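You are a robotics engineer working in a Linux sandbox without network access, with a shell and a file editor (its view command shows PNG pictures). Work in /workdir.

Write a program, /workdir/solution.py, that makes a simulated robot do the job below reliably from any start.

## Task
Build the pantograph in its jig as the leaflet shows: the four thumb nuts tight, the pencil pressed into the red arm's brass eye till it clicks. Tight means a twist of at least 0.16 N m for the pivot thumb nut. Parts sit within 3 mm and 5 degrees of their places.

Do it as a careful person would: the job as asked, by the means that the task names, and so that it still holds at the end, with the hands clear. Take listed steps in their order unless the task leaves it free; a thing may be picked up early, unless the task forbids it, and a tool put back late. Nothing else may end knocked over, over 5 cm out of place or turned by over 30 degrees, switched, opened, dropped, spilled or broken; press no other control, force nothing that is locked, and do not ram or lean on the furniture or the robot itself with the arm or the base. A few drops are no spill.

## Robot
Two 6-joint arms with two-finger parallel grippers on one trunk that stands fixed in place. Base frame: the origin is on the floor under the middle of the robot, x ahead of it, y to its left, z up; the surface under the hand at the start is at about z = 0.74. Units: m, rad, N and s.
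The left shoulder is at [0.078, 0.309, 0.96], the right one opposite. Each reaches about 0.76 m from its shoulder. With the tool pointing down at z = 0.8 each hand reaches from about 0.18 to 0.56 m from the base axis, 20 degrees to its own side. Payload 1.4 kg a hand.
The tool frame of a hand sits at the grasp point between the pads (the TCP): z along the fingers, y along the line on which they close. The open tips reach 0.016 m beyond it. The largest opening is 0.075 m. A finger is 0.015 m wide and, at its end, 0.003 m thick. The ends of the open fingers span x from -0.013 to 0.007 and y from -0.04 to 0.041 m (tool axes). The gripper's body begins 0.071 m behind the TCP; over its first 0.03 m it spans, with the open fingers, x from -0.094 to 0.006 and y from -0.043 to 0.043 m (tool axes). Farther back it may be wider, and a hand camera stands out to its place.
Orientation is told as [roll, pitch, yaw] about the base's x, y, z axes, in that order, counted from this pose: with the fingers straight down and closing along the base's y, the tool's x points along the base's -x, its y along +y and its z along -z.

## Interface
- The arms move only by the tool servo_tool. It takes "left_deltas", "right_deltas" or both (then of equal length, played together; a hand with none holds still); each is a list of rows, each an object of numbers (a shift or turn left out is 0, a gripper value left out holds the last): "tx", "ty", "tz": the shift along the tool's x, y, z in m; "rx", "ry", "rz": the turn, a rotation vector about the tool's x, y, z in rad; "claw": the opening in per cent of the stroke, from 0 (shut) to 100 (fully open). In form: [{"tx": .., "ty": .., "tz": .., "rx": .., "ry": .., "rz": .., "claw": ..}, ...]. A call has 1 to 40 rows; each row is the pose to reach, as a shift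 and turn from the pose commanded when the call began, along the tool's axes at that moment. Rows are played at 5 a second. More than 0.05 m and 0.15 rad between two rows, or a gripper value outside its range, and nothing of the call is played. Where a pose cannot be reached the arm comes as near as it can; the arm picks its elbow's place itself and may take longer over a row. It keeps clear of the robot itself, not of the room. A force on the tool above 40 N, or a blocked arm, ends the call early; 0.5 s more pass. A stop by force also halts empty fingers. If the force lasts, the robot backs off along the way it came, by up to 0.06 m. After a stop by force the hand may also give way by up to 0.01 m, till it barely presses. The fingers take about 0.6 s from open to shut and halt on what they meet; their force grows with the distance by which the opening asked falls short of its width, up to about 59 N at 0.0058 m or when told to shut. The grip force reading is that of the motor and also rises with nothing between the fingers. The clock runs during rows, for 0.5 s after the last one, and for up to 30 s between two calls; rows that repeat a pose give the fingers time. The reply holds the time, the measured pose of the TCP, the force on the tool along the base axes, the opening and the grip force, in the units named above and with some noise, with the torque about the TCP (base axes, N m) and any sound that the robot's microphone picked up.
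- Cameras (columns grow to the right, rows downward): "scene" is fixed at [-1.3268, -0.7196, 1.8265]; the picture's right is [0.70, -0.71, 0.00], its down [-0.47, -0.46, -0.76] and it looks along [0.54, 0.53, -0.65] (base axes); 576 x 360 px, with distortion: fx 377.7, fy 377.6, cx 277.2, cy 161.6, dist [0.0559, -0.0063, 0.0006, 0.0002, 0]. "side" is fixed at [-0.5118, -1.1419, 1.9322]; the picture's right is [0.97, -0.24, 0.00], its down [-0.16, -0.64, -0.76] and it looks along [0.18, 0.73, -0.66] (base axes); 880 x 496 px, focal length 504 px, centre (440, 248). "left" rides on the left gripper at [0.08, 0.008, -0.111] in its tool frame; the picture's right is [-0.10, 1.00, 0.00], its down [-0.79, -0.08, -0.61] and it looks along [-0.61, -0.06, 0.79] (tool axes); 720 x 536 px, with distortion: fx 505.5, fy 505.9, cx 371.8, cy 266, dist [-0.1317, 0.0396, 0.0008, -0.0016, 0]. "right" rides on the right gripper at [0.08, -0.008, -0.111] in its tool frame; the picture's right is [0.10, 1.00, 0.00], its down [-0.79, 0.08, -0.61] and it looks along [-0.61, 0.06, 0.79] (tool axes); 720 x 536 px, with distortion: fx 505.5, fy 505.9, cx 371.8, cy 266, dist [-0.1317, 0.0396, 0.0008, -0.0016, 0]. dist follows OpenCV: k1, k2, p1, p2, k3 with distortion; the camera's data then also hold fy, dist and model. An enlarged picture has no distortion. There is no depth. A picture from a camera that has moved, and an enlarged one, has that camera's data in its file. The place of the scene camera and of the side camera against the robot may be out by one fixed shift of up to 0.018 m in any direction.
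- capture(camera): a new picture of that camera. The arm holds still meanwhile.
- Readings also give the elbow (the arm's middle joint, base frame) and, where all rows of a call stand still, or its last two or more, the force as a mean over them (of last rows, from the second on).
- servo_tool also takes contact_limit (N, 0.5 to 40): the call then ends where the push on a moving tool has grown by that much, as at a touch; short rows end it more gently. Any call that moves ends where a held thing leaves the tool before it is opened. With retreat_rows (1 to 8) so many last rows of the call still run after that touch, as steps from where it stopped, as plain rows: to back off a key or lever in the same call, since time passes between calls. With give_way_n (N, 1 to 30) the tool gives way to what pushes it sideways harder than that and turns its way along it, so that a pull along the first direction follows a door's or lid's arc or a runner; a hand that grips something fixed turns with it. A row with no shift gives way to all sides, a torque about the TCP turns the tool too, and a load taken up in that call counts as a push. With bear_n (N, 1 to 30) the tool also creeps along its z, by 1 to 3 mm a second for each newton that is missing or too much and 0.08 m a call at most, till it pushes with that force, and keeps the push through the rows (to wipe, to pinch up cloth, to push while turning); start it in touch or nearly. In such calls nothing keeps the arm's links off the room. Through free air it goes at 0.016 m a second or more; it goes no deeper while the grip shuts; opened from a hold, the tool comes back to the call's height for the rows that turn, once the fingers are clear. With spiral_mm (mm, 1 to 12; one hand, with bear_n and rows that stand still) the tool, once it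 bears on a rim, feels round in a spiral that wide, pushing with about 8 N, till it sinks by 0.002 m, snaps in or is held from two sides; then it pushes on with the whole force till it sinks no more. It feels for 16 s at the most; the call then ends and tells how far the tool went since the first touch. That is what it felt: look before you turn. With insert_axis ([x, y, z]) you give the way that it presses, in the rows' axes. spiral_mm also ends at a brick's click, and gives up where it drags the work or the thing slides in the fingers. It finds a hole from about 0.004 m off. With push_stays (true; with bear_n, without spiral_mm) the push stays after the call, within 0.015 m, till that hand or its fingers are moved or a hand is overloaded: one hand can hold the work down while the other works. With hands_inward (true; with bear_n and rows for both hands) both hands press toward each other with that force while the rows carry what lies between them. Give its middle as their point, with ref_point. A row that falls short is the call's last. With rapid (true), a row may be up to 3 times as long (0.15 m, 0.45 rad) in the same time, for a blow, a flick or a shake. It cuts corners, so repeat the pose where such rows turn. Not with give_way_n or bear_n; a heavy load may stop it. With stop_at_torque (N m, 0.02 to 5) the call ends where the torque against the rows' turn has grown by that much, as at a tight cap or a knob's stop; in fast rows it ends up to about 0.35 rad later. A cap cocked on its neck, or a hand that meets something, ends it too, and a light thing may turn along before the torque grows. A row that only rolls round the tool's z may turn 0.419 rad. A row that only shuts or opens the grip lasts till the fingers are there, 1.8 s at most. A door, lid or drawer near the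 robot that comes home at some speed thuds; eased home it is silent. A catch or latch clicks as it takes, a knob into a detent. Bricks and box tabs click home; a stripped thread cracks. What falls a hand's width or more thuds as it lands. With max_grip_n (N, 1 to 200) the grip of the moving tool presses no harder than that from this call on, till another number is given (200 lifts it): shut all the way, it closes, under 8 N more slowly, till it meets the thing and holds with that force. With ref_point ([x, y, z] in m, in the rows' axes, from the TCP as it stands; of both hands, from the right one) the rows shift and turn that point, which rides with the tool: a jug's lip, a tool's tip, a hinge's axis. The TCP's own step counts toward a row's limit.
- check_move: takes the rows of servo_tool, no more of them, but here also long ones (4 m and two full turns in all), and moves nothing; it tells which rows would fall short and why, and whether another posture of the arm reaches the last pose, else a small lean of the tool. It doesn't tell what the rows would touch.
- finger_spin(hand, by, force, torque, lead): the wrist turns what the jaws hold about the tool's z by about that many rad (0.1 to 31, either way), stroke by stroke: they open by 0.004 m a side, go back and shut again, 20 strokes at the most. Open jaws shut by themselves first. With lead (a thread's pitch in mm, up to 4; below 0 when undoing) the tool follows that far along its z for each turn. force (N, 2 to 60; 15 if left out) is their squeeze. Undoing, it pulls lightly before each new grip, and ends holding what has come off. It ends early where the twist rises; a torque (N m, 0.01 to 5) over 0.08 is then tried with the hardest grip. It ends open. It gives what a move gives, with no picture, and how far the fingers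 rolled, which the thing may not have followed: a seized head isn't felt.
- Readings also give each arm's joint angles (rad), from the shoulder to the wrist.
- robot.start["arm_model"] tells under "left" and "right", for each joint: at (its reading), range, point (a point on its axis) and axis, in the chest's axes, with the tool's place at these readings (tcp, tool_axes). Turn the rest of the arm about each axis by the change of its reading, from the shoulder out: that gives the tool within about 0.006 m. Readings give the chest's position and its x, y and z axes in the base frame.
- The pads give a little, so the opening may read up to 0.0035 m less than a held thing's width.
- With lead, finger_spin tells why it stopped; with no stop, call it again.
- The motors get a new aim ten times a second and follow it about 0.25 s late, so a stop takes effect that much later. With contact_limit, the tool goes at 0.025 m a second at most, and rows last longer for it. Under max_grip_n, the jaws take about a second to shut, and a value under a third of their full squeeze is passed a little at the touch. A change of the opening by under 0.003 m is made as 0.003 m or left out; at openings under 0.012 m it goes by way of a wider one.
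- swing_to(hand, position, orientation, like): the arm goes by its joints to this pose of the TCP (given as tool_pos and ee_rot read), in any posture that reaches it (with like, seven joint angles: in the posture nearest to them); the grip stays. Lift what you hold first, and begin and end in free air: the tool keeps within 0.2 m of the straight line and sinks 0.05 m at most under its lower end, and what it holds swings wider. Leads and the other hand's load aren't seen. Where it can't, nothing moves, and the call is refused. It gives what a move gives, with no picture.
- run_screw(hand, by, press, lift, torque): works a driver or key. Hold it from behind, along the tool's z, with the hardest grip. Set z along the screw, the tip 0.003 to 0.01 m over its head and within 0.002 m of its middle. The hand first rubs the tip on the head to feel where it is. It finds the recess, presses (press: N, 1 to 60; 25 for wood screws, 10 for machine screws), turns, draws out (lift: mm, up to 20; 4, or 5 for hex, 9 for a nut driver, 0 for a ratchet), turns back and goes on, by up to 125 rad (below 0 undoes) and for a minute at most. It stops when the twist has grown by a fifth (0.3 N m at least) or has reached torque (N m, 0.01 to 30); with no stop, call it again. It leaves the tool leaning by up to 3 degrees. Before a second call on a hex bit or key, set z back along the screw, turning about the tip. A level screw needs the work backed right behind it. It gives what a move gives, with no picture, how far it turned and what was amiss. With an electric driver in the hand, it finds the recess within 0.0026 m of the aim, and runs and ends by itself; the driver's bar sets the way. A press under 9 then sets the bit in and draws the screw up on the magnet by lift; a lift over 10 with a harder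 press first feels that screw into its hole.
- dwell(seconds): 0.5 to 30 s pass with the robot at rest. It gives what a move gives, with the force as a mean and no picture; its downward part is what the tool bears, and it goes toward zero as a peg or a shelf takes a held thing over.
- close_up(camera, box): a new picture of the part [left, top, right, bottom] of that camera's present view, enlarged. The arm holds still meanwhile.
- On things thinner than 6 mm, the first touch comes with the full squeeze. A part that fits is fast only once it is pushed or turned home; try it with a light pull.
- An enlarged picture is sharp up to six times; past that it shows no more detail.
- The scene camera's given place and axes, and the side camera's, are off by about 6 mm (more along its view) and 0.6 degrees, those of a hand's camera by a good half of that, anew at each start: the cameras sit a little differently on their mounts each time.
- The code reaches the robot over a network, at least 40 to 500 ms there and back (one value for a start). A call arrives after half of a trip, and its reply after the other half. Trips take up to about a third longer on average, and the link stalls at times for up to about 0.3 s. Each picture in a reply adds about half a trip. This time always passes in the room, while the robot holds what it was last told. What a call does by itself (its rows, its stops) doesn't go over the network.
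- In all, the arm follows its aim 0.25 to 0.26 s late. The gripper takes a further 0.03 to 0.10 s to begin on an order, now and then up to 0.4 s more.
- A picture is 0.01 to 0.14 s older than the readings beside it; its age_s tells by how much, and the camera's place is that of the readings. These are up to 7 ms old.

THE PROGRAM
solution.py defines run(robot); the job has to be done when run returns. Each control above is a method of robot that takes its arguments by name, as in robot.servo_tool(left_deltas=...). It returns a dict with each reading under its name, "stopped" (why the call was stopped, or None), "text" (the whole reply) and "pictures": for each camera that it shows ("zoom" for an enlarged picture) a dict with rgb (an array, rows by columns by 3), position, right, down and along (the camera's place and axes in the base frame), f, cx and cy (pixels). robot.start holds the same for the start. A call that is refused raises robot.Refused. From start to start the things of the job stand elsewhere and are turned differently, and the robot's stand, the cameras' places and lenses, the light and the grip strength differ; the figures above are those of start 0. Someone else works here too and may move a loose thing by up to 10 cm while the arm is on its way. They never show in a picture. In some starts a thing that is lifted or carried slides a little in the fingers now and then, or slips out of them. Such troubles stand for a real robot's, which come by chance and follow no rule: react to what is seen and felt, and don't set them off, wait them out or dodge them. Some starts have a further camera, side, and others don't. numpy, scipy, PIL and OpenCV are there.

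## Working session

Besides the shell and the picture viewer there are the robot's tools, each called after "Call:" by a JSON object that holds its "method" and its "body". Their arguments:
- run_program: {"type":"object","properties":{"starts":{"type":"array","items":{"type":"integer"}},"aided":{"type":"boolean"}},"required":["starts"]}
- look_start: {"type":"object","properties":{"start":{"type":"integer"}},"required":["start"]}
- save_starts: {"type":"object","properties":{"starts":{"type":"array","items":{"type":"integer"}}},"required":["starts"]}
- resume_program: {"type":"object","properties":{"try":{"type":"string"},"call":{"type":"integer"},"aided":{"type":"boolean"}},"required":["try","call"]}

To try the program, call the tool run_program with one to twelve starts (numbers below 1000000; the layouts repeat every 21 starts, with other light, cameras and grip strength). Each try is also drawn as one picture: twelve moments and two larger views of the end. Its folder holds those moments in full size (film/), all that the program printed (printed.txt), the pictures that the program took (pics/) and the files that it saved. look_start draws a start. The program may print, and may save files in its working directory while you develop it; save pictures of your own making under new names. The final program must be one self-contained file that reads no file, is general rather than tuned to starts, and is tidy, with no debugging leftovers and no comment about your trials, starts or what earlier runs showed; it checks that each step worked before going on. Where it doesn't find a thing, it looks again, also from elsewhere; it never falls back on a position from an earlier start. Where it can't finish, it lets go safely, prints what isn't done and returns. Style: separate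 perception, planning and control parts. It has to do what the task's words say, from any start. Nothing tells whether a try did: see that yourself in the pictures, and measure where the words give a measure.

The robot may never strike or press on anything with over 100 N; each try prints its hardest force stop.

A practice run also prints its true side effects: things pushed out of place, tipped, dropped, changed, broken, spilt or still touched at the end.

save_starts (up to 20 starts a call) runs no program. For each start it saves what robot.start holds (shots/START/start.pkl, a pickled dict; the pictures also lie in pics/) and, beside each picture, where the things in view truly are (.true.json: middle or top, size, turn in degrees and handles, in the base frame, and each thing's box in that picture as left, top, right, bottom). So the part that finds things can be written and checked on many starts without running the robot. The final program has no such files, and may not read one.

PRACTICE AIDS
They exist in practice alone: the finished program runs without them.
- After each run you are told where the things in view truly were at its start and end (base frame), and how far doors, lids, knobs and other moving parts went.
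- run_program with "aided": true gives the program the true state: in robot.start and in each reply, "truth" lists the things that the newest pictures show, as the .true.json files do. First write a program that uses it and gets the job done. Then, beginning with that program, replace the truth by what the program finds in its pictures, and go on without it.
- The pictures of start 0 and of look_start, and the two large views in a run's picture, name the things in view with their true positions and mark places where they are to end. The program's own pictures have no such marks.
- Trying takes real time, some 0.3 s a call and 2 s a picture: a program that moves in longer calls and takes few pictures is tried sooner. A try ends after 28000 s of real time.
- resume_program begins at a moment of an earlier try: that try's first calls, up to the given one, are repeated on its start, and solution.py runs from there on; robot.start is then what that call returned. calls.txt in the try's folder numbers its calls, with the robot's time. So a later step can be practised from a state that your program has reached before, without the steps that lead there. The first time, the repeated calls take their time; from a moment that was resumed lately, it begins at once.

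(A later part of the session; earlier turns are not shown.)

```bash
cd /workdir; cat src/64_planner.py src/70_arm.py
```

```text
# ----------------------------------------------------------------------------
# Planning: which hand takes a part, how, and by which way
# ----------------------------------------------------------------------------

Move = namedtuple("Move", "cost strain arm grasp goal final")
Strokes = namedtuple("Strokes", "cost arm lean first last")
Press = namedtuple("Press", "cost arm tool")
HOVER = 0.045
CRUISE = TABLE + 0.095
FINGER_ROOM = 0.012
NUT_OPENING = NUT_WIDTH + 0.02
PRESS_DEPTH = 0.001
AWKWARD = 9


def posture_cost(arm, tools):
    """How awkward tool poses are for an arm: more where it has had trouble, and infinite out of its reach."""
    q = arm.calibration.motors(tools)
    room = joint_room(q)
    lean = np.arccos(np.clip(-tools[:, 2, 2], -1, 1))
    cost = 0.8 * lean ** 2 + 0.15 * q[:, 5] ** 2 + 2 * np.clip(1 - room / 0.12, 0, 1) + np.clip(1.2 - q[:, 2], 0, 1) ** 2 * 2
    cost[room <= 0] = np.inf
    for T in arm.troubles:
        alike = np.einsum("nab,ab->n", tools[:, :3, :3], T[:3, :3]) > 1 + 2 * np.cos(0.3)
        cost += 2 * (alike & (np.linalg.norm(tools[:, :3, 3] - T[:3, 3], axis=1) < 0.06))
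    rearmost = (tools[:, 0, :3] @ HAND_OUTLINE.T).min(1) + tools[:, 0, 3] - arm.chain.shoulder[0]
    for k in np.flatnonzero((room > 0) & (rearmost < 0.18)):
        gap = arm.chain.body_room(q[k])
        cost[k] += np.interp(gap, (0.012, 0.035), (3, 0)) if gap > 0.012 else np.inf
    return cost


def hand_costs(arm, terrain, tools, opening):
    costs = posture_cost(arm, tools)
    reached = np.isfinite(costs)
    if reached.any():
        costs[reached] += terrain.crowding(tools[reached], opening)
    return costs


def holding_costs(arm, terrain, kind, poses):
    """The cost of each grasp on a part at each pose, at its best symmetry, and that symmetry."""
    grasps, symmetries = grasps_of(kind), symmetries_of(kind)
    tools = np.array(poses)[:, None, None] @ symmetries @ np.array([grasp.tool for grasp in grasps])[:, None]
    costs = np.full(tools.shape[:3], np.inf)
    fit = (abs(tools[..., 2, 1]) < 0.2) & (tools[..., 2, 2] < -0.3)
    raised = tools[fit].copy()
    raised[:, 2, 3] += HOVER
    costs[fit] = posture_cost(arm, tools[fit]) + 0.3 * posture_cost(arm, raised)
    widths = np.array([grasp.width for grasp in grasps])[:, None]
    for width in np.unique(widths):
        chosen = np.isfinite(costs) & (widths == width)
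        if chosen.any():
            costs[chosen] += terrain.crowding(tools[chosen], width + FINGER_ROOM)
    return costs.min(2), costs.argmin(2)


def relay_poses(scene, terrain, kind, attitude=None):
    """Places on the jig, or on the arms that lie in it, where a part can be put down to be taken anew."""
    shape, poses = SHAPES[kind], []
    if kind in BARS:
        turns, spots = [rz(np.pi + a) for a in np.radians([-40, -20, 0, 12, 24, 36])], (0.07, 0.107, 0.14)
        spots = itertools.product(spots, np.arange(-0.12, 0.121, 0.015))
    else:
        if attitude is None and kind in POSTS + ("pencil",):
            attitude = ry(np.pi / 2)
        turns = [np.eye(3)] if attitude is None else [rz(a) @ attitude for a in np.arange(12) * np.pi / 6]
        spots = itertools.product((0.025, 0.107, 0.19), (-0.15, -0.075, 0, 0.075, 0.15))
    for (x, y), R in itertools.product(spots, turns):
        T = scene.jig @ pose(np.array([x, y, 0]) - R @ shape.middle * (1, 1, 0), R)
        points = apply(T, shape.skin)
        points[:, 2] -= points[:, 2].min()
        rise = -terrain.over(points * (1, 1, 0))
        floor = rise[:, 3].max()
        bearing = points[rise[:, 0] > floor - 0.0015]
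        if kind in BARS:
            along = (bearing - apply(T, shape.middle)) @ T[:3, 0]
            steady = len(along) and min(along.max(), -along.min()) > 0.035 and floor < TABLE + SHOULDER + ARM_THICKNESS + 0.002
        else:
            sockets = np.linalg.norm(points[:, None, :2] - apply(scene.jig, list(SEAT.values()))[:, :2], axis=2)
            steady = len(bearing) == len(points) and sockets.min() > 0.025 and floor < scene.jig[2, 3] + 0.002
        if steady:
            poses.append(shifted(T, Z * (floor - apply(T, shape.corners)[:, 2].min())))
    return poses


def plan_move(scene, arms, thing, goal):
    """The first move of the cheapest way to bring a thing to its goal, with up to two relays, or None."""
    terrain, kind = Terrain(scene, thing), thing.kind.removesuffix(" in stand")
    grasps, symmetries = grasps_of(kind), symmetries_of(kind)
    base = np.array([2 + grasp.cost for grasp in grasps])
    for relays in (False, True):
        poses = [terrain.rested(thing.shape, thing.pose), goal] + (relay_poses(scene, terrain, kind) if relays else [])
        costs, turns = map(np.array, zip(*(holding_costs(arm, terrain, kind, poses) for arm in arms)))
        left = np.where(np.arange(len(poses)) == 1, 0, np.inf)
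        for _ in range(2):
            onward = (costs + left[:, None]).min(1)
            left = np.minimum(left, (costs + onward[:, None] + base + 1).min((0, 2)))
            left[0] = np.inf
        total = costs[:, :1] + costs + left[:, None] + base
        a, p, g = np.unravel_index(total.argmin(), total.shape)
        if total[a, p, g] < (np.inf if relays else 8):
            first, second = symmetries[turns[a, 0, g]], symmetries[turns[a, p, g]]
            grasp = grasps[g]._replace(tool=first @ grasps[g].tool, point=apply(first, grasps[g].point))
            return Move(total[a, p, g], costs[a, 0, g], arms[a], grasp, poses[p] @ second @ inv(first), p == 1)
        if np.isinf(costs[:, 0]).all():
            break
    return None


def plan_set_down(scene, arm):
    """Where the held thing is best put down just as it is held, or None."""
    terrain = Terrain(scene, arm.held)
    poses = relay_poses(scene, terrain, arm.held.kind, arm.load[:3, :3])
    costs = hand_costs(arm, terrain, np.array(poses) @ inv(arm.hold), arm.grasp.width + FINGER_ROOM) if poses else [np.inf]
    return poses[np.argmin(costs)] if np.isfinite(min(costs)) else None


def plan_pinch(scene, arms, thing):
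    """A rough pinch of any part of a thing that is hard to grasp, to bring it onto the jig, or None."""
    terrain, options = Terrain(scene, thing), []
    start = terrain.rested(thing.shape, thing.pose)
    for arm, yaw, lean, spin in itertools.product(arms, np.linspace(-0.9, 0.9, 13), np.radians([20, 35, *range(44, 72, 3)]),
                                                  (0, -0.4, 0.4, -0.75, 0.75)):
        R = tool_turn(heading(thing.middle - arm.chain.shoulder) + yaw, lean) @ rz(spin)
        points = apply(start, thing.shape.fine_skin) @ R
        tips = np.unique(np.round(points * (1, 0, 1) / 0.002), axis=0) * 0.002 + (0, points[:, 1].mean(), -0.011)
        tools = np.tile(pose(R=R), (len(tips), 1, 1))
        tools[:, :3, 3] = tips @ R.T
        reached = joint_room(arm.calibration.motors(tools)) > 0
        if not reached.any():
            continue
        tips, tools = tips[reached], tools[reached]
        tips[:, 1], widths, leeway = pinches(points, tips)
        tools[:, :3, 3] = tips @ R.T
        widths = np.ceil(widths / 0.004) * 0.004
        for width in np.unique(widths[(leeway > 0) & (widths < STROKE - FINGER_ROOM)]):
            chosen = (leeway > 0) & (widths == width)
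            costs = hand_costs(arm, terrain, tools[chosen], width + FINGER_ROOM) + 6 / leeway[chosen] + 3 * abs(spin) + 20 * width
            tool = inv(start) @ tools[chosen][costs.argmin()]
            grasp = Grasp(tool, apply(tool, Z * 0.011), width, False, 0, True)
            options.append(Move(AWKWARD + costs.min(), costs.min(), arm, grasp, None, False))
    return min((option for option in options if np.isfinite(option.cost)), key=lambda option: option.cost, default=None)


def can_hold(arm, terrain, T):
    """Whether the hand has room and reach to hold its load at T, give or take a little."""
    return np.isfinite(hand_costs(arm, terrain, (shifted(T, Z * 0.003) @ inv(arm.hold))[None], arm.opening)[0])


def plan_press(scene, arms, point):
    """How the shut fingertips are best set on a point, or None."""
    terrain, options = Terrain(scene), []
    for arm in arms:
        tools = np.array([pad_tool(point + Z * 0.004, lean, heading(point - arm.chain.shoulder) + yaw, PRESS_DEPTH)
                          for yaw in np.linspace(-1.2, 1.2, 9) for lean in LEANS[3:13]])
        costs = hand_costs(arm, terrain, tools, 0) + arm.parked
        options.append(Press(costs.min(), arm, shifted(tools[costs.argmin()], -Z * 0.004)))
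    return min((option for option in options if np.isfinite(option.cost)), key=lambda option: option.cost, default=None)


def plan_strokes(scene, arms, nut, middle):
    """The arm, the lean and the yaws between which a nut on its stud is best turned, or None."""
    terrain, yaws, options = Terrain(scene, nut), np.arange(2.6, -2.6, -0.05), []
    for arm, lean in itertools.product(arms, LEANS[LEANS > -0.2]):
        tools = np.array([pad_tool(middle, lean, yaw, WHEEL_DEPTH) for yaw in yaws])
        costs = hand_costs(arm, terrain, tools, NUT_OPENING)
        for count in (4, 6, 8, 10, 13, 16, 20, 25, 30, 36, 44, 52, 60):
            windows = np.lib.stride_tricks.sliding_window_view(costs, count + 1)
            totals = 0.5 * (windows.max(1) + windows.mean(1)) + 90 / count
            best = totals.argmin()
            options.append(Strokes(totals[best], arm, lean, yaws[best], yaws[best + count]))
    best = min(options, key=lambda option: option.cost)
    return best if np.isfinite(best.cost) else None


def transit(arm, terrain, goal, opening):
    """A route to the goal's joint angles on which the hand and its load pass over everything."""
    points = np.vstack(hand_points(opening) + ((apply(arm.hold, arm.held.shape.skin),) if arm.held else ()))
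    speed = arm.chain.jacobian((arm.q + goal) / 2) @ (goal - arm.q)
    count = int(max(norm(speed[:3]) / 0.03, norm(speed[3:]) / 0.1, abs(goal - arm.q).max() / 0.12)) + 1
    route = np.linspace(arm.q, goal, count + 1)
    tools = np.array([arm.calibration.tool(q, 0) for q in route])
    room = np.array([terrain.over(apply(T, points))[:, -1].min() for T in tools])
    if count > 1:
        lowest = np.array([apply(T, points)[:, 2].min() for T in tools])
        under_way = np.linalg.norm(tools[:, None, :2, 3] - tools[[0, -1], :2, 3], axis=2).min(1) > 0.05
        lift = np.clip(np.maximum(0.025 - room, (CRUISE - lowest) * under_way), 0, 0.3)
        lift = np.max(lift[:, None] - 0.015 * abs(np.arange(count + 1) - np.arange(count + 1)[:, None]), 0)
        route = [q if rise <= 0 else np.clip(arm.calibration.motors(shifted(T, Z * rise)), *JOINT_RANGE.T)
                 for q, T, rise in zip(route, tools, lift)]
    return list(route) + [goal]


def view_pose(arm, terrain, point, distance, yaws=None, steepness=0.0):
    """Joint angles from which the hand's camera looks down on a point, or None.

    It stays farther off where it has to, or where its line of sight would fall less steeply than wanted.
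    """
    mount = arm.calibration.mount
    sight = unit(mount[:3, :3] @ (0, -0.2, 1))
    yaws = heading(point - arm.chain.shoulder) + np.linspace(-1.2, 1.2, 9) if yaws is None else yaws
    turns = [tool_turn(yaw, lean) for yaw in yaws for lean in np.linspace(-0.3, 1, 14)]
    steps = (0, 0.04, 0.08, 0.12, 0.16, 0.2)
    tools = np.array([pose(point - R @ (mount[:3, 3] + sight * (distance + farther)), R) for farther in steps for R in turns])
    fall = -tools[:, 2, :3] @ sight
    costs = 40 * np.repeat(steps, len(turns)) - 1.5 * fall + 40 * np.maximum(steepness - fall, 0)
    if terrain:
        costs += hand_costs(arm, terrain, tools, STROKE)
    else:
        costs += np.where(tools[:, 2, 3] > TABLE + 0.16, posture_cost(arm, tools), np.inf)
    return arm.calibration.motors(tools[costs.argmin()]) if np.isfinite(costs.min()) else None

# ----------------------------------------------------------------------------
# Control: one arm. Its joints are springs with friction, so each is aimed past its goal.
# ----------------------------------------------------------------------------

STIFFNESS = np.array([80, 75, 80, 10, 10, 10.0])
LAG = np.array([6.5, 8, 9, 12, 12.5, 12]) / 1000
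LAG_BY_LOAD = np.array([0, 1.7, 1.2, 4, 4, 0]) / 1000
SAG_BY_LOAD = np.array([0, -0.3, -0.5, 2, 0, 0]) / 1000
SCATTER = np.array([1.8, 3.5, 5, 3, 2.2, 2.2]) / 1000
SHOULDER_JOINT = np.eye(6)[1]
HOME = np.array([-0.6, 0.0, 1.55, 1.35, np.pi / 2, 0])
SUBSETS = np.array(list(itertools.product((False, True), repeat=6)))


class Trouble(Exception):
    """A step did not go as planned."""


class Stop(Trouble):
    """The robot ended a move early."""


def servo_row(step, opening):
    row = dict(zip(("tx", "ty", "tz", "rx", "ry", "rz"), map(float, to_twist(step))))
    return row if opening is None else dict(row, claw=float(np.clip(100 * opening / STROKE, 0, 100)))


def fewest_joints(J, miss):
    """A step of the joints against a miss. Each joint that moves adds its scatter, so few are used."""
    options = []
    for subset in SUBSETS[1:]:
        step, used = np.zeros(6), J[:, subset]
        step[subset] = np.linalg.solve(used.T @ used + np.eye(subset.sum()) / 0.05 ** 2, used.T @ miss)
        options.append((norm(miss - J @ step) ** 2 + norm(used * SCATTER[subset]) ** 2 + 0.01 * subset.sum(), step))
    return min(options, key=lambda option: option[0])[1]


class Arm:
    def __init__(self, robot, name):
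        start = robot.start
        self.robot, self.name = robot, name
        first, second = start["arm_model"][name]["point"][:2]
        self.chain = Chain(-1 if name == "left" else 1, np.add(start["chest position"], [*first[:2], second[2]]))
        self.q, self.slack, self.clicked = np.delete(start[name + "_joint angles"], 2), np.zeros(6), False
        self.read(start)
        self.aim = self.q.copy()
        mount = inv(self.chain.tool(self.q)) @ reported_pose(start["pictures"][name])
        self.calibration = Calibration(self.chain, mount)
        self.held = self.hold = self.grasp = self.taken_at = self.last_picture = None
        self.home, self.parked, self.in_step, self.troubles = HOME, False, True, []

    @property
    def pose(self):
        return self.calibration.tool(self.q, self.slack)

    @property
    def load(self):
        """The pose of the held thing."""
        return self.pose @ self.hold

    @property
    def empty(self):
        return self.opening < 0.002

    def spans(self, width):
        """Whether the shut fingers have something of this width between them."""
        return abs(self.opening + 0.001 - width) < 0.003

    def read(self, reply, route=()):
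        """Takes in a reply's readings. route is the way that the joints were meant to come."""
        q = np.delete(reply[self.name + "_joint angles"], 2)
        T = self.chain.tool(q)
        R = Rotation.from_euler("xyz", reply[self.name + "_ee_rot"]).as_matrix() @ DOWN
        miss = np.r_[reply[self.name + "_tool_pos"] - T[:3, 3], rotvec(R @ T[:3, :3].T)]
        weight = np.r_[5, 5, 5, 1, 1, 1]
        J = self.chain.jacobian(q) * weight[:, None]
        self.arrive(q + np.linalg.solve(J.T @ J + np.eye(6), J.T @ (miss * weight)), route)
        self.opening = reply[self.name + "_opening"]
        self.push = reply[self.name + "_contact_force"][2]
        self.clicked |= any(word in str(reply.get("heard")) for word in ("click", "snap"))

    def arrive(self, q, route=()):
        slack = np.clip(self.slack - (q - self.q) / PLAY, -1, 1)
        for point in route:
            slack = np.where(abs(q - point) > 0.012, np.sign(point - q), slack)
        self.q, self.slack = q, slack

    def picture(self, box=None):
        if box is None:
            data = self.robot.capture(camera=self.name)["pictures"][self.name]
        else:
            data = self.robot.close_up(camera=self.name, box=[int(side) for side in box])["pictures"]["zoom"]
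        self.arrive(self.chain.joints(reported_pose(data) @ inv(self.calibration.mount)))
        self.last_picture = data
        return data

    def play(self, aims, opening=None, route=(), **options):
        """Plays joint aims as rows, with further rows where a step is too long. There is one opening, or one for each aim."""
        steps, last, pace = [], self.aim, 2 if options.get("rapid") else 1
        for aim, width in zip(np.clip(aims, *HARD_RANGE.T), np.broadcast_to(opening, len(aims))):
            speeds = [self.chain.jacobian(q) @ (aim - last) for q in (last, (last + aim) / 2, aim)]
            count = int(max(max(norm(v[:3]) / 0.046, norm(v[3:]) / 0.14) for v in speeds) / pace) + 1
            steps += [(q, width) for q in np.linspace(last, aim, count + 1)[1:]]
            last = aim
        while steps:
            batch, steps, origin = steps[:40], steps[40:], inv(self.chain.tool(self.aim))
            rows = [servo_row(origin @ self.chain.tool(aim), width) for aim, width in batch]
            reply = self.robot.servo_tool(**{self.name + "_deltas": rows}, **options)
            self.aim = batch[-1][0]
            self.read(reply, route)
            if reply["stopped"] or "out of reach" in reply["text"]:
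                self.synchronise()
                raise Stop(f"the {self.name} arm was stopped: {reply['stopped'] or 'out of reach'}")

    def synchronise(self):
        """Rows count from the commanded pose, which stops and shortfalls change: this sets it outright."""
        self.aim = np.clip(self.q + self.lead(self.q, 0), *HARD_RANGE.T)
        T = self.chain.tool(self.aim)
        orientation = Rotation.from_matrix(T[:3, :3] @ DOWN).as_euler("xyz")
        self.in_step = False
        with contextlib.suppress(self.robot.Refused):
            self.read(self.robot.swing_to(hand=self.name, position=T[:3, 3].tolist(), orientation=orientation.tolist(),
                                          like=np.insert(self.aim, 2, 0).tolist()))
            self.in_step = True

    def lead(self, q, direction):
        """How far past its goal each joint has to be aimed; direction runs from -1 to 1."""
        load = self.chain.weight(q)
        return SAG_BY_LOAD * load + direction * (LAG + LAG_BY_LOAD * abs(load))

    def run(self, route, opening=None, forces=None, point=(0, 0, 0), fingers_first=False, **options):
        """Takes the joints along a route. forces, one for each step, are to act at a point of the tool.

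        Where the fingers open first, the arm stops pushing before they do.
        """
        trail, aims, pause = self.q, [], []
        for k, q in enumerate(route):
            trail = q - np.clip(q - trail, -0.004, 0.004)
            direction = (q - trail) / 0.004
            aims.append(q + self.lead(q, direction) + self.calibration.x[Calibration.SLACK] * direction)
            if forces is not None:
                aims[-1] = aims[-1] + self.chain.jacobian(q, point)[:3].T @ forces[k] / STIFFNESS
        aims += aims[-1:]
        if fingers_first:
            pause = [self.q + self.lead(self.q, 0)] * 2 * (opening > self.opening)
            aims = (pause[:1] or [self.aim]) + aims
        self.play(pause + aims, [None] * len(pause) + [opening] * len(aims), route[:-1], **options)

    def lowering(self, drop, point):
        """A route on which the shoulder alone lowers a point of the tool."""
        turn = -drop / self.chain.jacobian(self.q, point)[2, 1]
        return [self.q + SHOULDER_JOINT * turn * k for k in ((0.3, 0.65, 1, 1) if drop else (0,))]

    def work(self, stages, point, drop=0.0):
        """Lowers the held thing by drop, then takes it through stages.

        A stage is the thing's pose (None to stay), the force at its point by then, and a number of rows.
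        """
        point = apply(self.hold, point)
        route = self.lowering(drop, point)
        forces = [0 * Z] * len(route)
        start = self.calibration.tool(route[-1], self.slack) @ self.hold
        for T, force, count in stages:
            shares = np.linspace(0, 1, count + 1)[1:]
            route += [route[-1] if T is None else self.calibration.motors(between(start, T, k) @ inv(self.hold))
                      for k in shares]
            forces += [forces[-1] + (force - forces[-1]) * k for k in shares]
            start = start if T is None else T
        self.run(route, forces=forces, point=point)

    def line(self, T, step=0.02):
        """The joints' route for a straight move of the tool."""
        start, miss = self.pose, self.miss(T)
        count = int(max(norm(miss[:3]), 0.3 * norm(miss[3:])) / step) + 1
        return [self.calibration.motors(between(start, T, k)) for k in np.linspace(0, 1, count + 1)[1:]]

    def move(self, T, step=0.02, **options):
        self.run(self.line(T, step), **options)

    def miss(self, T, point=(0, 0, 0)):
        """The shift of a point of the tool and the turn that are left to reach T, in the base's axes."""
        now = self.pose
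        return np.r_[apply(T, point) - apply(now, point), rotvec(T[:3, :3] @ now[:3, :3].T)]

    def settle(self, T, within, point=(0, 0, 0), landing=False, tries=8):
        """Nudges the joints till the tool is within the given shifts and turns of T.

        When landing, it is enough that the shoulder alone can bring it there.
        """
        for attempt in range(tries + 1):
            miss, J = self.miss(T, point), self.chain.jacobian(self.q, point)
            if landing:
                arc = J[:, 1] / J[2, 1]
                miss, J = miss - arc * miss[2], J - np.outer(arc, J[2])
            miss, J = miss / within, J / within[:, None]
            if norm(miss) < 1 + 0.1 * attempt or attempt == tries:
                return norm(miss)
            step = fewest_joints(J, miss)
            direction = np.sign(step) * (abs(step) > 0.0005)
            step += self.calibration.x[Calibration.SLACK] * (self.slack + direction) * abs(direction)
            aim = self.q + step + self.lead(self.q, direction)
            self.play([aim + direction * np.clip((self.aim + 0.7 * step - aim) * direction, 0, 0.015)])

    def poise(self, T, point, within, height=0.005):
        """Brings the held thing, or else the tool, over T so that the shoulder alone can lower it there. Tells how far."""
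        tool, point = (T @ inv(self.hold), apply(self.hold, point)) if self.held else (T, point)
        q = self.calibration.motors(tool)
        self.move(self.calibration.tool(q + SHOULDER_JOINT * height / self.chain.jacobian(q, point)[2, 1], 0), 0.008)
        self.settle(tool, within, point, landing=True)
        return -self.miss(tool, point)[2]

    def grip(self, opening, force=200):
        self.run([], opening, fingers_first=True, max_grip_n=force)
```

```bash
cd /workdir; cat src/80_worker.py src/85_skills.py
```

```text
# ----------------------------------------------------------------------------
# Control: looking around, going about, and taking things
# ----------------------------------------------------------------------------

STOCK = {"pivot post": 3, "tracer post": 1, "anchor block": 1, "anchor arm": 1, "link arm": 2, "pencil arm": 1,
         "thumb nut": 4, "pencil in stand": 1, "post holder": 1}
LOOKOUTS = {"right": ((0.02, -0.34), (0.27, -0.36), (0.29, -0.1), (-0.03, -0.1)),
            "left": ((0.29, 0.03), (0.1, 0.34), (-0.03, 0.05))}
SMALL_KINDS = tuple(kind for kind in STOCK if kind not in BARS)
GRASP_WITHIN = np.array([0.0015, 0.0015, 0.0015, 0.03, 0.03, 0.03])


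def kinds_like(kind):
    """The kinds that are looked for together with one."""
    return BARS if kind in BARS else SMALL_KINDS + ("pencil",) * (kind == "pencil")


def zoom_box(picture, point, scale):
    """The part of a whole picture that shows a point's surroundings at a given number of pixels per metre."""
    size = np.array([picture.width, picture.height])
    half = size / 2 * np.clip(picture.scale(point) / scale, 0.2, 1)
    centre = np.clip(picture.project(point), half, size - half)
    return np.r_[centre - half, centre + half]


class Worker:
    def __init__(self, robot):
        self.arms = [Arm(robot, "right"), Arm(robot, "left")]
        self.scene = Scene()

    def look(self, arm):
        picture = self.scene.view(arm, arm.picture())
        self.scene.locate_hand(arm, picture)
        return picture

    def look_closely(self, arm, picture, point, scale):
        if scale < 1.3 * picture.scale(point):
            return picture
        return self.scene.view(arm, arm.picture(zoom_box(picture, point, scale)))

    def travel(self, arm, goal, opening=None):
        """Takes a hand to the goal's joint angles, with the other one out of the way."""
        for other in self.arms:
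            if other is not arm and not other.parked:
                self.park(other)
        self.fly(arm, goal, opening)

    def fly(self, arm, goal, opening=None):
        if arm.parked or not arm.in_step:
            arm.synchronise()
        arm.parked = False
        route = [goal] if self.scene.jig is None or arm.calibration.last_fix is None else transit(
            arm, Terrain(self.scene, arm.held), goal, max(arm.opening, opening or 0))
        arm.run(route, opening)

    def park(self, arm):
        self.fly(arm, arm.home)
        arm.parked = True

    def go_and_look(self, arm, point, distance=0.33, yaws=None, opening=STROKE, steepness=0.0):
        terrain = Terrain(self.scene, arm.held) if arm.calibration.last_fix else None
        goal = view_pose(arm, terrain, point, distance, yaws, steepness)
        if goal is None:
            return None
        self.travel(arm, goal, None if arm.held else opening)
        return self.look(arm)

    def calibrate(self, arm):
        """Finds the jig with an arm's camera, and the fingers in front of it."""
        side = -arm.chain.side
        spots = [(0.48, y * side, TABLE) for y in (0.08, 0.25, -0.06)] + [(0.36, 0.1 * side, TABLE), (0.6, 0.1 * side, TABLE)]
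        if self.scene.jig is not None:
            spots.insert(0, apply(self.scene.jig, (RISE, 0.05 * side, 0)))
        for spot in spots:
            self.go_and_look(arm, np.array(spot), 0.38)
            if arm.calibration.last_fix:
                break
        else:
            raise Trouble(f"the {arm.name} camera does not find the jig")
        for turn in (0.5, -0.4, 0):
            pictures = []
            for opening, swing in ((STROKE, turn), (0, -turn)):
                spot = apply(self.scene.jig, (0.05, 0.09 * side, 0))
                self.go_and_look(arm, spot, 0.27, [heading(spot - arm.chain.shoulder) + swing], opening)
                pictures.append((arm.last_picture, arm.opening))
            if locate_fingers(arm, pictures):
                return
        raise Trouble(f"the {arm.name} camera does not find the fingers")

    def survey(self, arms, kinds, enough):
        """Looks over the table, from other sides and with the fingers otherwise, till enough is found."""
        for round_, (turn, opening) in enumerate(((0, STROKE), (0.5, 0), (-0.5, STROKE))):
            for arm, (x, y) in ((arm, spot) for arm in arms for spot in LOOKOUTS[arm.name]):
                if round_ and enough():
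                    return
                point = apply(self.scene.jig, (x, y, -JIG_THICKNESS))
                yaws = heading(point - arm.chain.shoulder) + turn + np.linspace(-0.3, 0.3, 3)
                picture = self.go_and_look(arm, point, yaws=yaws, opening=opening)
                if picture is not None:
                    self.scene.search(arm, picture, kinds)

    def prepare(self):
        for arm in self.arms:
            raised = shifted(arm.pose, Z * (1.04 - arm.pose[2, 3]))
            arm.run([np.clip(arm.calibration.motors(raised), *JOINT_RANGE.T), arm.home])
            arm.parked = True
        for arm in self.arms[::-1]:
            self.calibrate(arm)
        self.survey(self.arms, STOCK, lambda: all(len(self.scene.loose(kind)) >= count for kind, count in STOCK.items()))

    def inspect(self, arm, thing, tool=None):
        """Searches a thing's neighbourhood from close by, from the side on which it is to be taken. Tells what it saw."""
        yaws = None if tool is None else heading(tool[:3, 1]) - np.pi / 2 + np.linspace(-0.3, 0.3, 5)
        distance = 0.3 if thing.kind in BARS else 0.21
        picture = (self.go_and_look(arm, thing.middle, distance, yaws, steepness=0.68)
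                   or self.go_and_look(arm, thing.middle, distance, steepness=0.68))
        score, thing.score, seen = thing.score, 0, []
        if picture is not None:
            picture = self.look_closely(arm, picture, thing.middle, 500 / distance)
            seen = self.scene.search(arm, picture, kinds_like(thing.kind))
        if thing not in seen:
            thing.score = score
            self.scene.doubt(thing)
        return seen

    def seek(self, kinds, point, enough):
        """Searches round a point from several sides, till enough is found."""
        arm = self.nearest_arm(point)
        for turn, distance in ((0, 0.33), (0.6, 0.28), (-0.6, 0.28)):
            if not enough():
                yaws = heading(point - arm.chain.shoulder) + turn + np.linspace(-0.2, 0.2, 3)
                picture = self.go_and_look(arm, point, distance, yaws)
                if picture is not None:
                    self.scene.search(arm, picture, kinds)

    def nearest_arm(self, point):
        return min(self.arms, key=lambda arm: norm(point - arm.chain.shoulder) + 0.05 * arm.parked)

    def examine(self, arm, thing):
        """Measures a loose thing between the open fingers."""
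        picture = self.look(arm)
        if thing.kind not in BARS:
            picture = self.look_closely(arm, picture, thing.middle, 4300)
        fit = self.scene.measure(picture, self.scene.materials(arm, picture), thing)
        if fit and fit.support < 0.5:
            self.scene.doubt(thing)
            raise Trouble(f"the {thing.kind} is not where it was")
        if fit:
            thing.pose = fit.pose

    def take_hold(self, thing, move):
        arm, grasp = move.arm, move.grasp
        opening, pad = grasp.width + FINGER_ROOM, apply(inv(grasp.tool), grasp.point)
        self.travel(arm, arm.calibration.motors(shifted(thing.pose @ grasp.tool, Z * HOVER)), opening)
        arm.move(shifted(thing.pose @ grasp.tool, Z * 0.022), 0.012)
        self.examine(arm, thing)
        target = thing.pose @ grasp.tool
        arm.settle(shifted(target, Z * 0.02), GRASP_WITHIN * (1.5, 1.5, 4, 1.5, 1.5, 1.5), pad)
        arm.run(arm.lowering(arm.poise(target, pad, GRASP_WITHIN, 0.006), pad))
        arm.grip(0)
        if arm.empty or not (grasp.rough or arm.spans(grasp.width)):
            raise Trouble(f"the fingers closed to {arm.opening:.4f} m on the {thing.kind}")
        slip = to_twist(inv(arm.pose @ pose(pad)) @ target @ pose(pad)) * (1, 0, 1, 0, 1, 0)
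        arm.held, arm.grasp, arm.hold = thing, grasp, pose(pad) @ from_twist(slip) @ pose(-pad) @ inv(grasp.tool)
        arm.taken_at = thing.pose

    def pick(self, thing, move):
        self.take_hold(thing, move)
        tool = thing.pose @ move.grasp.tool
        if thing.kind == "pencil in stand":
            self.scene.things.append(Thing("pencil stand", thing.pose))
            thing.kind = "pencil"
            move.arm.move(shifted(tool, Z * 0.06), 0.005)
        else:
            move.arm.move(shifted(tool, Z * HOVER), 0.012)

    def press(self, point, force=8):
        """Presses a point of the work down with the shut fingertips."""
        plan = plan_press(self.scene, self.arms, point)
        if plan is None:
            raise Trouble("no hand can press the work down")
        arm, tip = plan.arm, apply(inv(plan.tool), point)
        self.travel(arm, arm.calibration.motors(shifted(plan.tool, Z * HOVER)), 0)
        self.look(arm)
        route = arm.lowering(arm.poise(plan.tool, tip, GRASP_WITHIN, 0.01), tip)
        arm.run(route + route[-1:] * 4, forces=np.outer([0] * len(route) + [0.3, 0.7, 1, 1], -Z * force), point=tip)
        arm.move(shifted(arm.pose, Z * HOVER), 0.012)
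        return arm

    def check_hold(self, arm):
        """Measures the hand against the jig, and the held thing against the hand."""
        if arm.empty:
            raise Trouble(f"the {arm.held.kind} slipped out of the fingers")
        picture = self.look(arm)
        if arm.grasp.rough:
            return
        data = arm.last_picture
        if arm.held.kind not in BARS:
            data = arm.picture(zoom_box(picture, apply(arm.held.pose, arm.held.shape.middle), 6000))
        fit = locate_held(arm, data)
        if fit.support > 0.5:
            arm.hold = fit.pose

    def carry(self, arm, goal):
        """Brings the held thing over a goal, and measures how it is held."""
        self.travel(arm, arm.calibration.motors(shifted(goal, Z * 0.04) @ inv(arm.hold)))
        self.check_hold(arm)

    def let_go(self, arm):
        arm.held.pose, arm.held = arm.load, None
        arm.grip(arm.grasp.width + FINGER_ROOM)
        arm.move(shifted(arm.pose, Z * HOVER), 0.012)

    def lay_down(self, arm, goal):
        arm.work([(shifted(goal, Z * 0.008), 0 * Z, 4), (shifted(goal, -Z * 0.002), 0 * Z, 4)], arm.held.shape.middle)
# ----------------------------------------------------------------------------
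# Control: fitting the parts
# ----------------------------------------------------------------------------

ASIDE = np.array([(0, 0), (0, 0), (2, 0), (-2, 0), (0, 1.3), (0, -1.3), (0, 0), (3.5, 0), (-3.5, 0),
                  (1.5, 1.3), (-1.5, -1.3), (1.5, -1.3), (-1.5, 1.3), (0, 0)]) / 1000
THREAD_LENGTH = 0.006
THREAD_PITCH = 0.001
MOST_TURNS = 10
TURNING_GRIP = 40
TIGHT = 0.22
HARDEST_PUSH = 31


def aside(arm):
    """Shifts to try round an aim; widest along the camera's line of sight, where it measures worst."""
    ahead = unit((arm.pose @ arm.calibration.mount)[:3, 2] * (1, 1, 0))
    return ASIDE @ [ahead, np.cross(Z, ahead)]


class Fitter(Worker):
    def plug(self, arm, seat):
        """Dips one corner of a square peg into its socket, pushes it into the socket's corner, and rights it."""
        block, terrain = arm.held.shape.pieces[0], Terrain(self.scene, arm.held)
        inward = np.sign(apply(inv(seat), arm.chain.shoulder)[:2])
        for corner in 2 * ((1, 1), (-1, -1), (1, -1), (-1, 1)):
            low = block.centre + block.half * (*inward * corner, -1)
            toward = unit(seat[:3, :3] @ (*inward * corner, 0))
            depth = self.scene.jig[2, 3] - apply(seat, low)[2]
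            tilted = turned(seat, np.cross(Z, toward) * 0.0012 / block.half[0], apply(seat, low))
            over = shifted(tilted, Z * (depth - 0.0013) - toward * 0.0033)
            if not (can_hold(arm, terrain, seat) and can_hold(arm, terrain, over)):
                continue
            arm.move(shifted(over, Z * 0.016) @ inv(arm.hold))
            self.check_hold(arm)
            drop = arm.poise(over, low, np.array([0.8, 0.8, 1, 30, 30, 10]) / 1000)
            arm.work([(None, -Z * 1.5, 2), (shifted(over, toward * 0.003), toward * 3.5 - Z * 1.5, 3), (None, toward * 3.5 - Z * 2, 2),
                      (shifted(seat, Z * (depth - 0.006)), toward * 2 - Z * 3, 7), (seat, -Z * 5, 3)], low, drop + 0.001)
            if arm.load[2, 3] < seat[2, 3] + 0.002:
                return
            arm.move(shifted(arm.pose, Z * 0.022), 0.004)
        raise Trouble(f"the {arm.held.kind} does not go into its socket")

    def thread(self, arm, goal, studs):
        """Lowers the holes of an arm, or of a nut, over their studs."""
        is_nut = arm.held.kind == "thumb nut"
        tips = apply(self.scene.jig, [SEAT[stud] + Z * (SEATED + STUD_TOP) for stud in studs[-2:]])
        over = shifted(goal, Z * (tips[0, 2] - goal[2, 3]))
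        holes = apply(inv(over), tips)
        within = np.array([0.5, 0.5, 1, 15, 15, 50 if is_nut else 6]) / 1000
        for shift in aside(arm) * (1 if is_nut else 0.7):
            arm.move(shifted(over, Z * 0.012) @ inv(arm.hold))
            self.check_hold(arm)
            drop = arm.poise(shifted(over, shift), holes.mean(0), within)
            arm.work([(None, -Z * 3, 3)] * is_nut, holes.mean(0), drop + 0.003)
            if not is_nut:
                arm.move(shifted(over, shift - Z * 0.011) @ inv(arm.hold), 0.003)
            if (apply(arm.load, holes) - tips)[:, 2].max() < (-0.004 if is_nut else -0.006):
                break
            arm.move(shifted(arm.pose, Z * 0.022), 0.004)
        else:
            raise Trouble(f"the {arm.held.kind} does not go over its studs")
        if not is_nut:
            arm.work([(goal, 0 * Z, 5), (goal, -Z * 2, 2)], holes.mean(0))

    def tighten(self, nut, place):
        """Turns a nut down its thread, stroke by stroke, till its twist stops three strokes in a row."""
        middle = apply(place, Z * WHEEL)
        plan = plan_strokes(self.scene, self.arms, nut, middle)
        if plan is None:
            raise Trouble("no hand can turn the nut")
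        arm, pad = plan.arm, pad_point(plan.lean, WHEEL_DEPTH)
        yaws = np.linspace(plan.first, plan.last, int((plan.first - plan.last) / 0.2) + 2)

        def tools(rise):
            return [pad_tool(middle + Z * rise, plan.lean, yaw, WHEEL_DEPTH) for yaw in yaws]

        def route(rise):
            return [arm.calibration.motors(tool) for tool in tools(rise)]

        self.travel(arm, route(HOVER)[-1], NUT_OPENING)
        for part in np.array_split(route(0.025)[::-1], 2):
            arm.run(part)
            self.look(arm)
        height, way_in, stops = nut.pose[2, 3] - place[2, 3], [], 0
        for turns in np.arange(0, MOST_TURNS, (plan.first - plan.last) / (2 * np.pi)):
            rise = max(height - turns * THREAD_PITCH, 0.0015)
            arm.run(way_in + [route(rise + k)[0] for k in (0.004, 0.002, 0)], NUT_OPENING, fingers_first=True, rapid=True)
            self.straddle(arm, tools(rise)[0], pad)
            stroke = route(rise)
            stops = stops + 1 if self.twist(arm, stroke[1:], pad) else 0
            if arm.opening < NUT_WIDTH / 2:
                self.scene.doubt(nut)
            if not arm.spans(NUT_WIDTH):
                raise Trouble(f"the fingers closed to {arm.opening:.4f} m on the nut")
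            if stops == 3:
                arm.grip(NUT_OPENING)
                arm.move(shifted(arm.pose, Z * HOVER), 0.012)
                return arm
            way_in = route(rise + 0.004)[np.linalg.norm(stroke - arm.q, axis=1).argmin():0:-1]
        raise Trouble("the nut does not come tight")

    @staticmethod
    def straddle(arm, tool, pad):
        """Settles the open fingers beside a nut, and comes anew from above if one of them has caught on it."""
        within = GRASP_WITHIN * (1.7, 1.7, 1.5, 2, 2, 4)
        for _ in range(3):
            if arm.miss(tool, pad)[2] > -0.008 and arm.settle(tool, within, pad, tries=4) < 2.5:
                return
            arm.move(shifted(arm.pose, Z * 0.015), 0.005)
            arm.run(arm.lowering(arm.poise(tool, pad, within, 0.015), pad))
        raise Trouble("the fingers do not get round the nut")

    @staticmethod
    def twist(arm, stroke, pad):
        """Grips and turns, pressing lightly. Tells whether the twist of a tight nut ended the stroke."""
        try:
            arm.run(stroke, 0, [-2 * Z] * len(stroke), pad, fingers_first=True, rapid=True,
                    max_grip_n=TURNING_GRIP, stop_at_torque=TIGHT)
        except Stop as stop:
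            if "torque" not in str(stop):
                raise
            return True
        return False

    def enter_eye(self, arm, goal):
        """Puts the pencil's tip through the red arm's eye, and lowers it onto its collar."""
        eye = shifted(goal, Z * COLLAR)
        for shift in aside(arm):
            arm.move(shifted(eye, Z * 0.012) @ inv(arm.hold))
            self.check_hold(arm)
            drop = arm.poise(shifted(eye, 1.5 * shift), 0 * Z, np.array([0.8, 0.8, 1, 20, 20, 80]) / 1000)
            arm.work([(None, -Z, 2)], 0 * Z, drop + 0.006)
            if arm.load[2, 3] < eye[2, 3] - 0.005:
                arm.move(shifted(goal, Z * 0.003) @ inv(arm.hold), 0.004)
                if arm.load[2, 3] < goal[2, 3] + 0.012:
                    return
            arm.move(shifted(eye, Z * 0.012) @ inv(arm.hold), 0.004)
        raise Trouble("the pencil does not go into the eye")

    def press_home(self, arm, goal):
        """Presses the pencil ever harder till it clicks, and lets go of it. Tells whether it clicked."""
        arm.clicked = False
        for force in range(8, 52, 4):
            arm.work([(goal, -Z * (force - 4), 1), (goal, -Z * force, 3)], 0 * Z)
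            if arm.clicked or arm.push > HARDEST_PUSH:
                break
        arm.work([(None, -Z * 2, 1)], 0 * Z)
        self.let_go(arm)
        return arm.clicked
```

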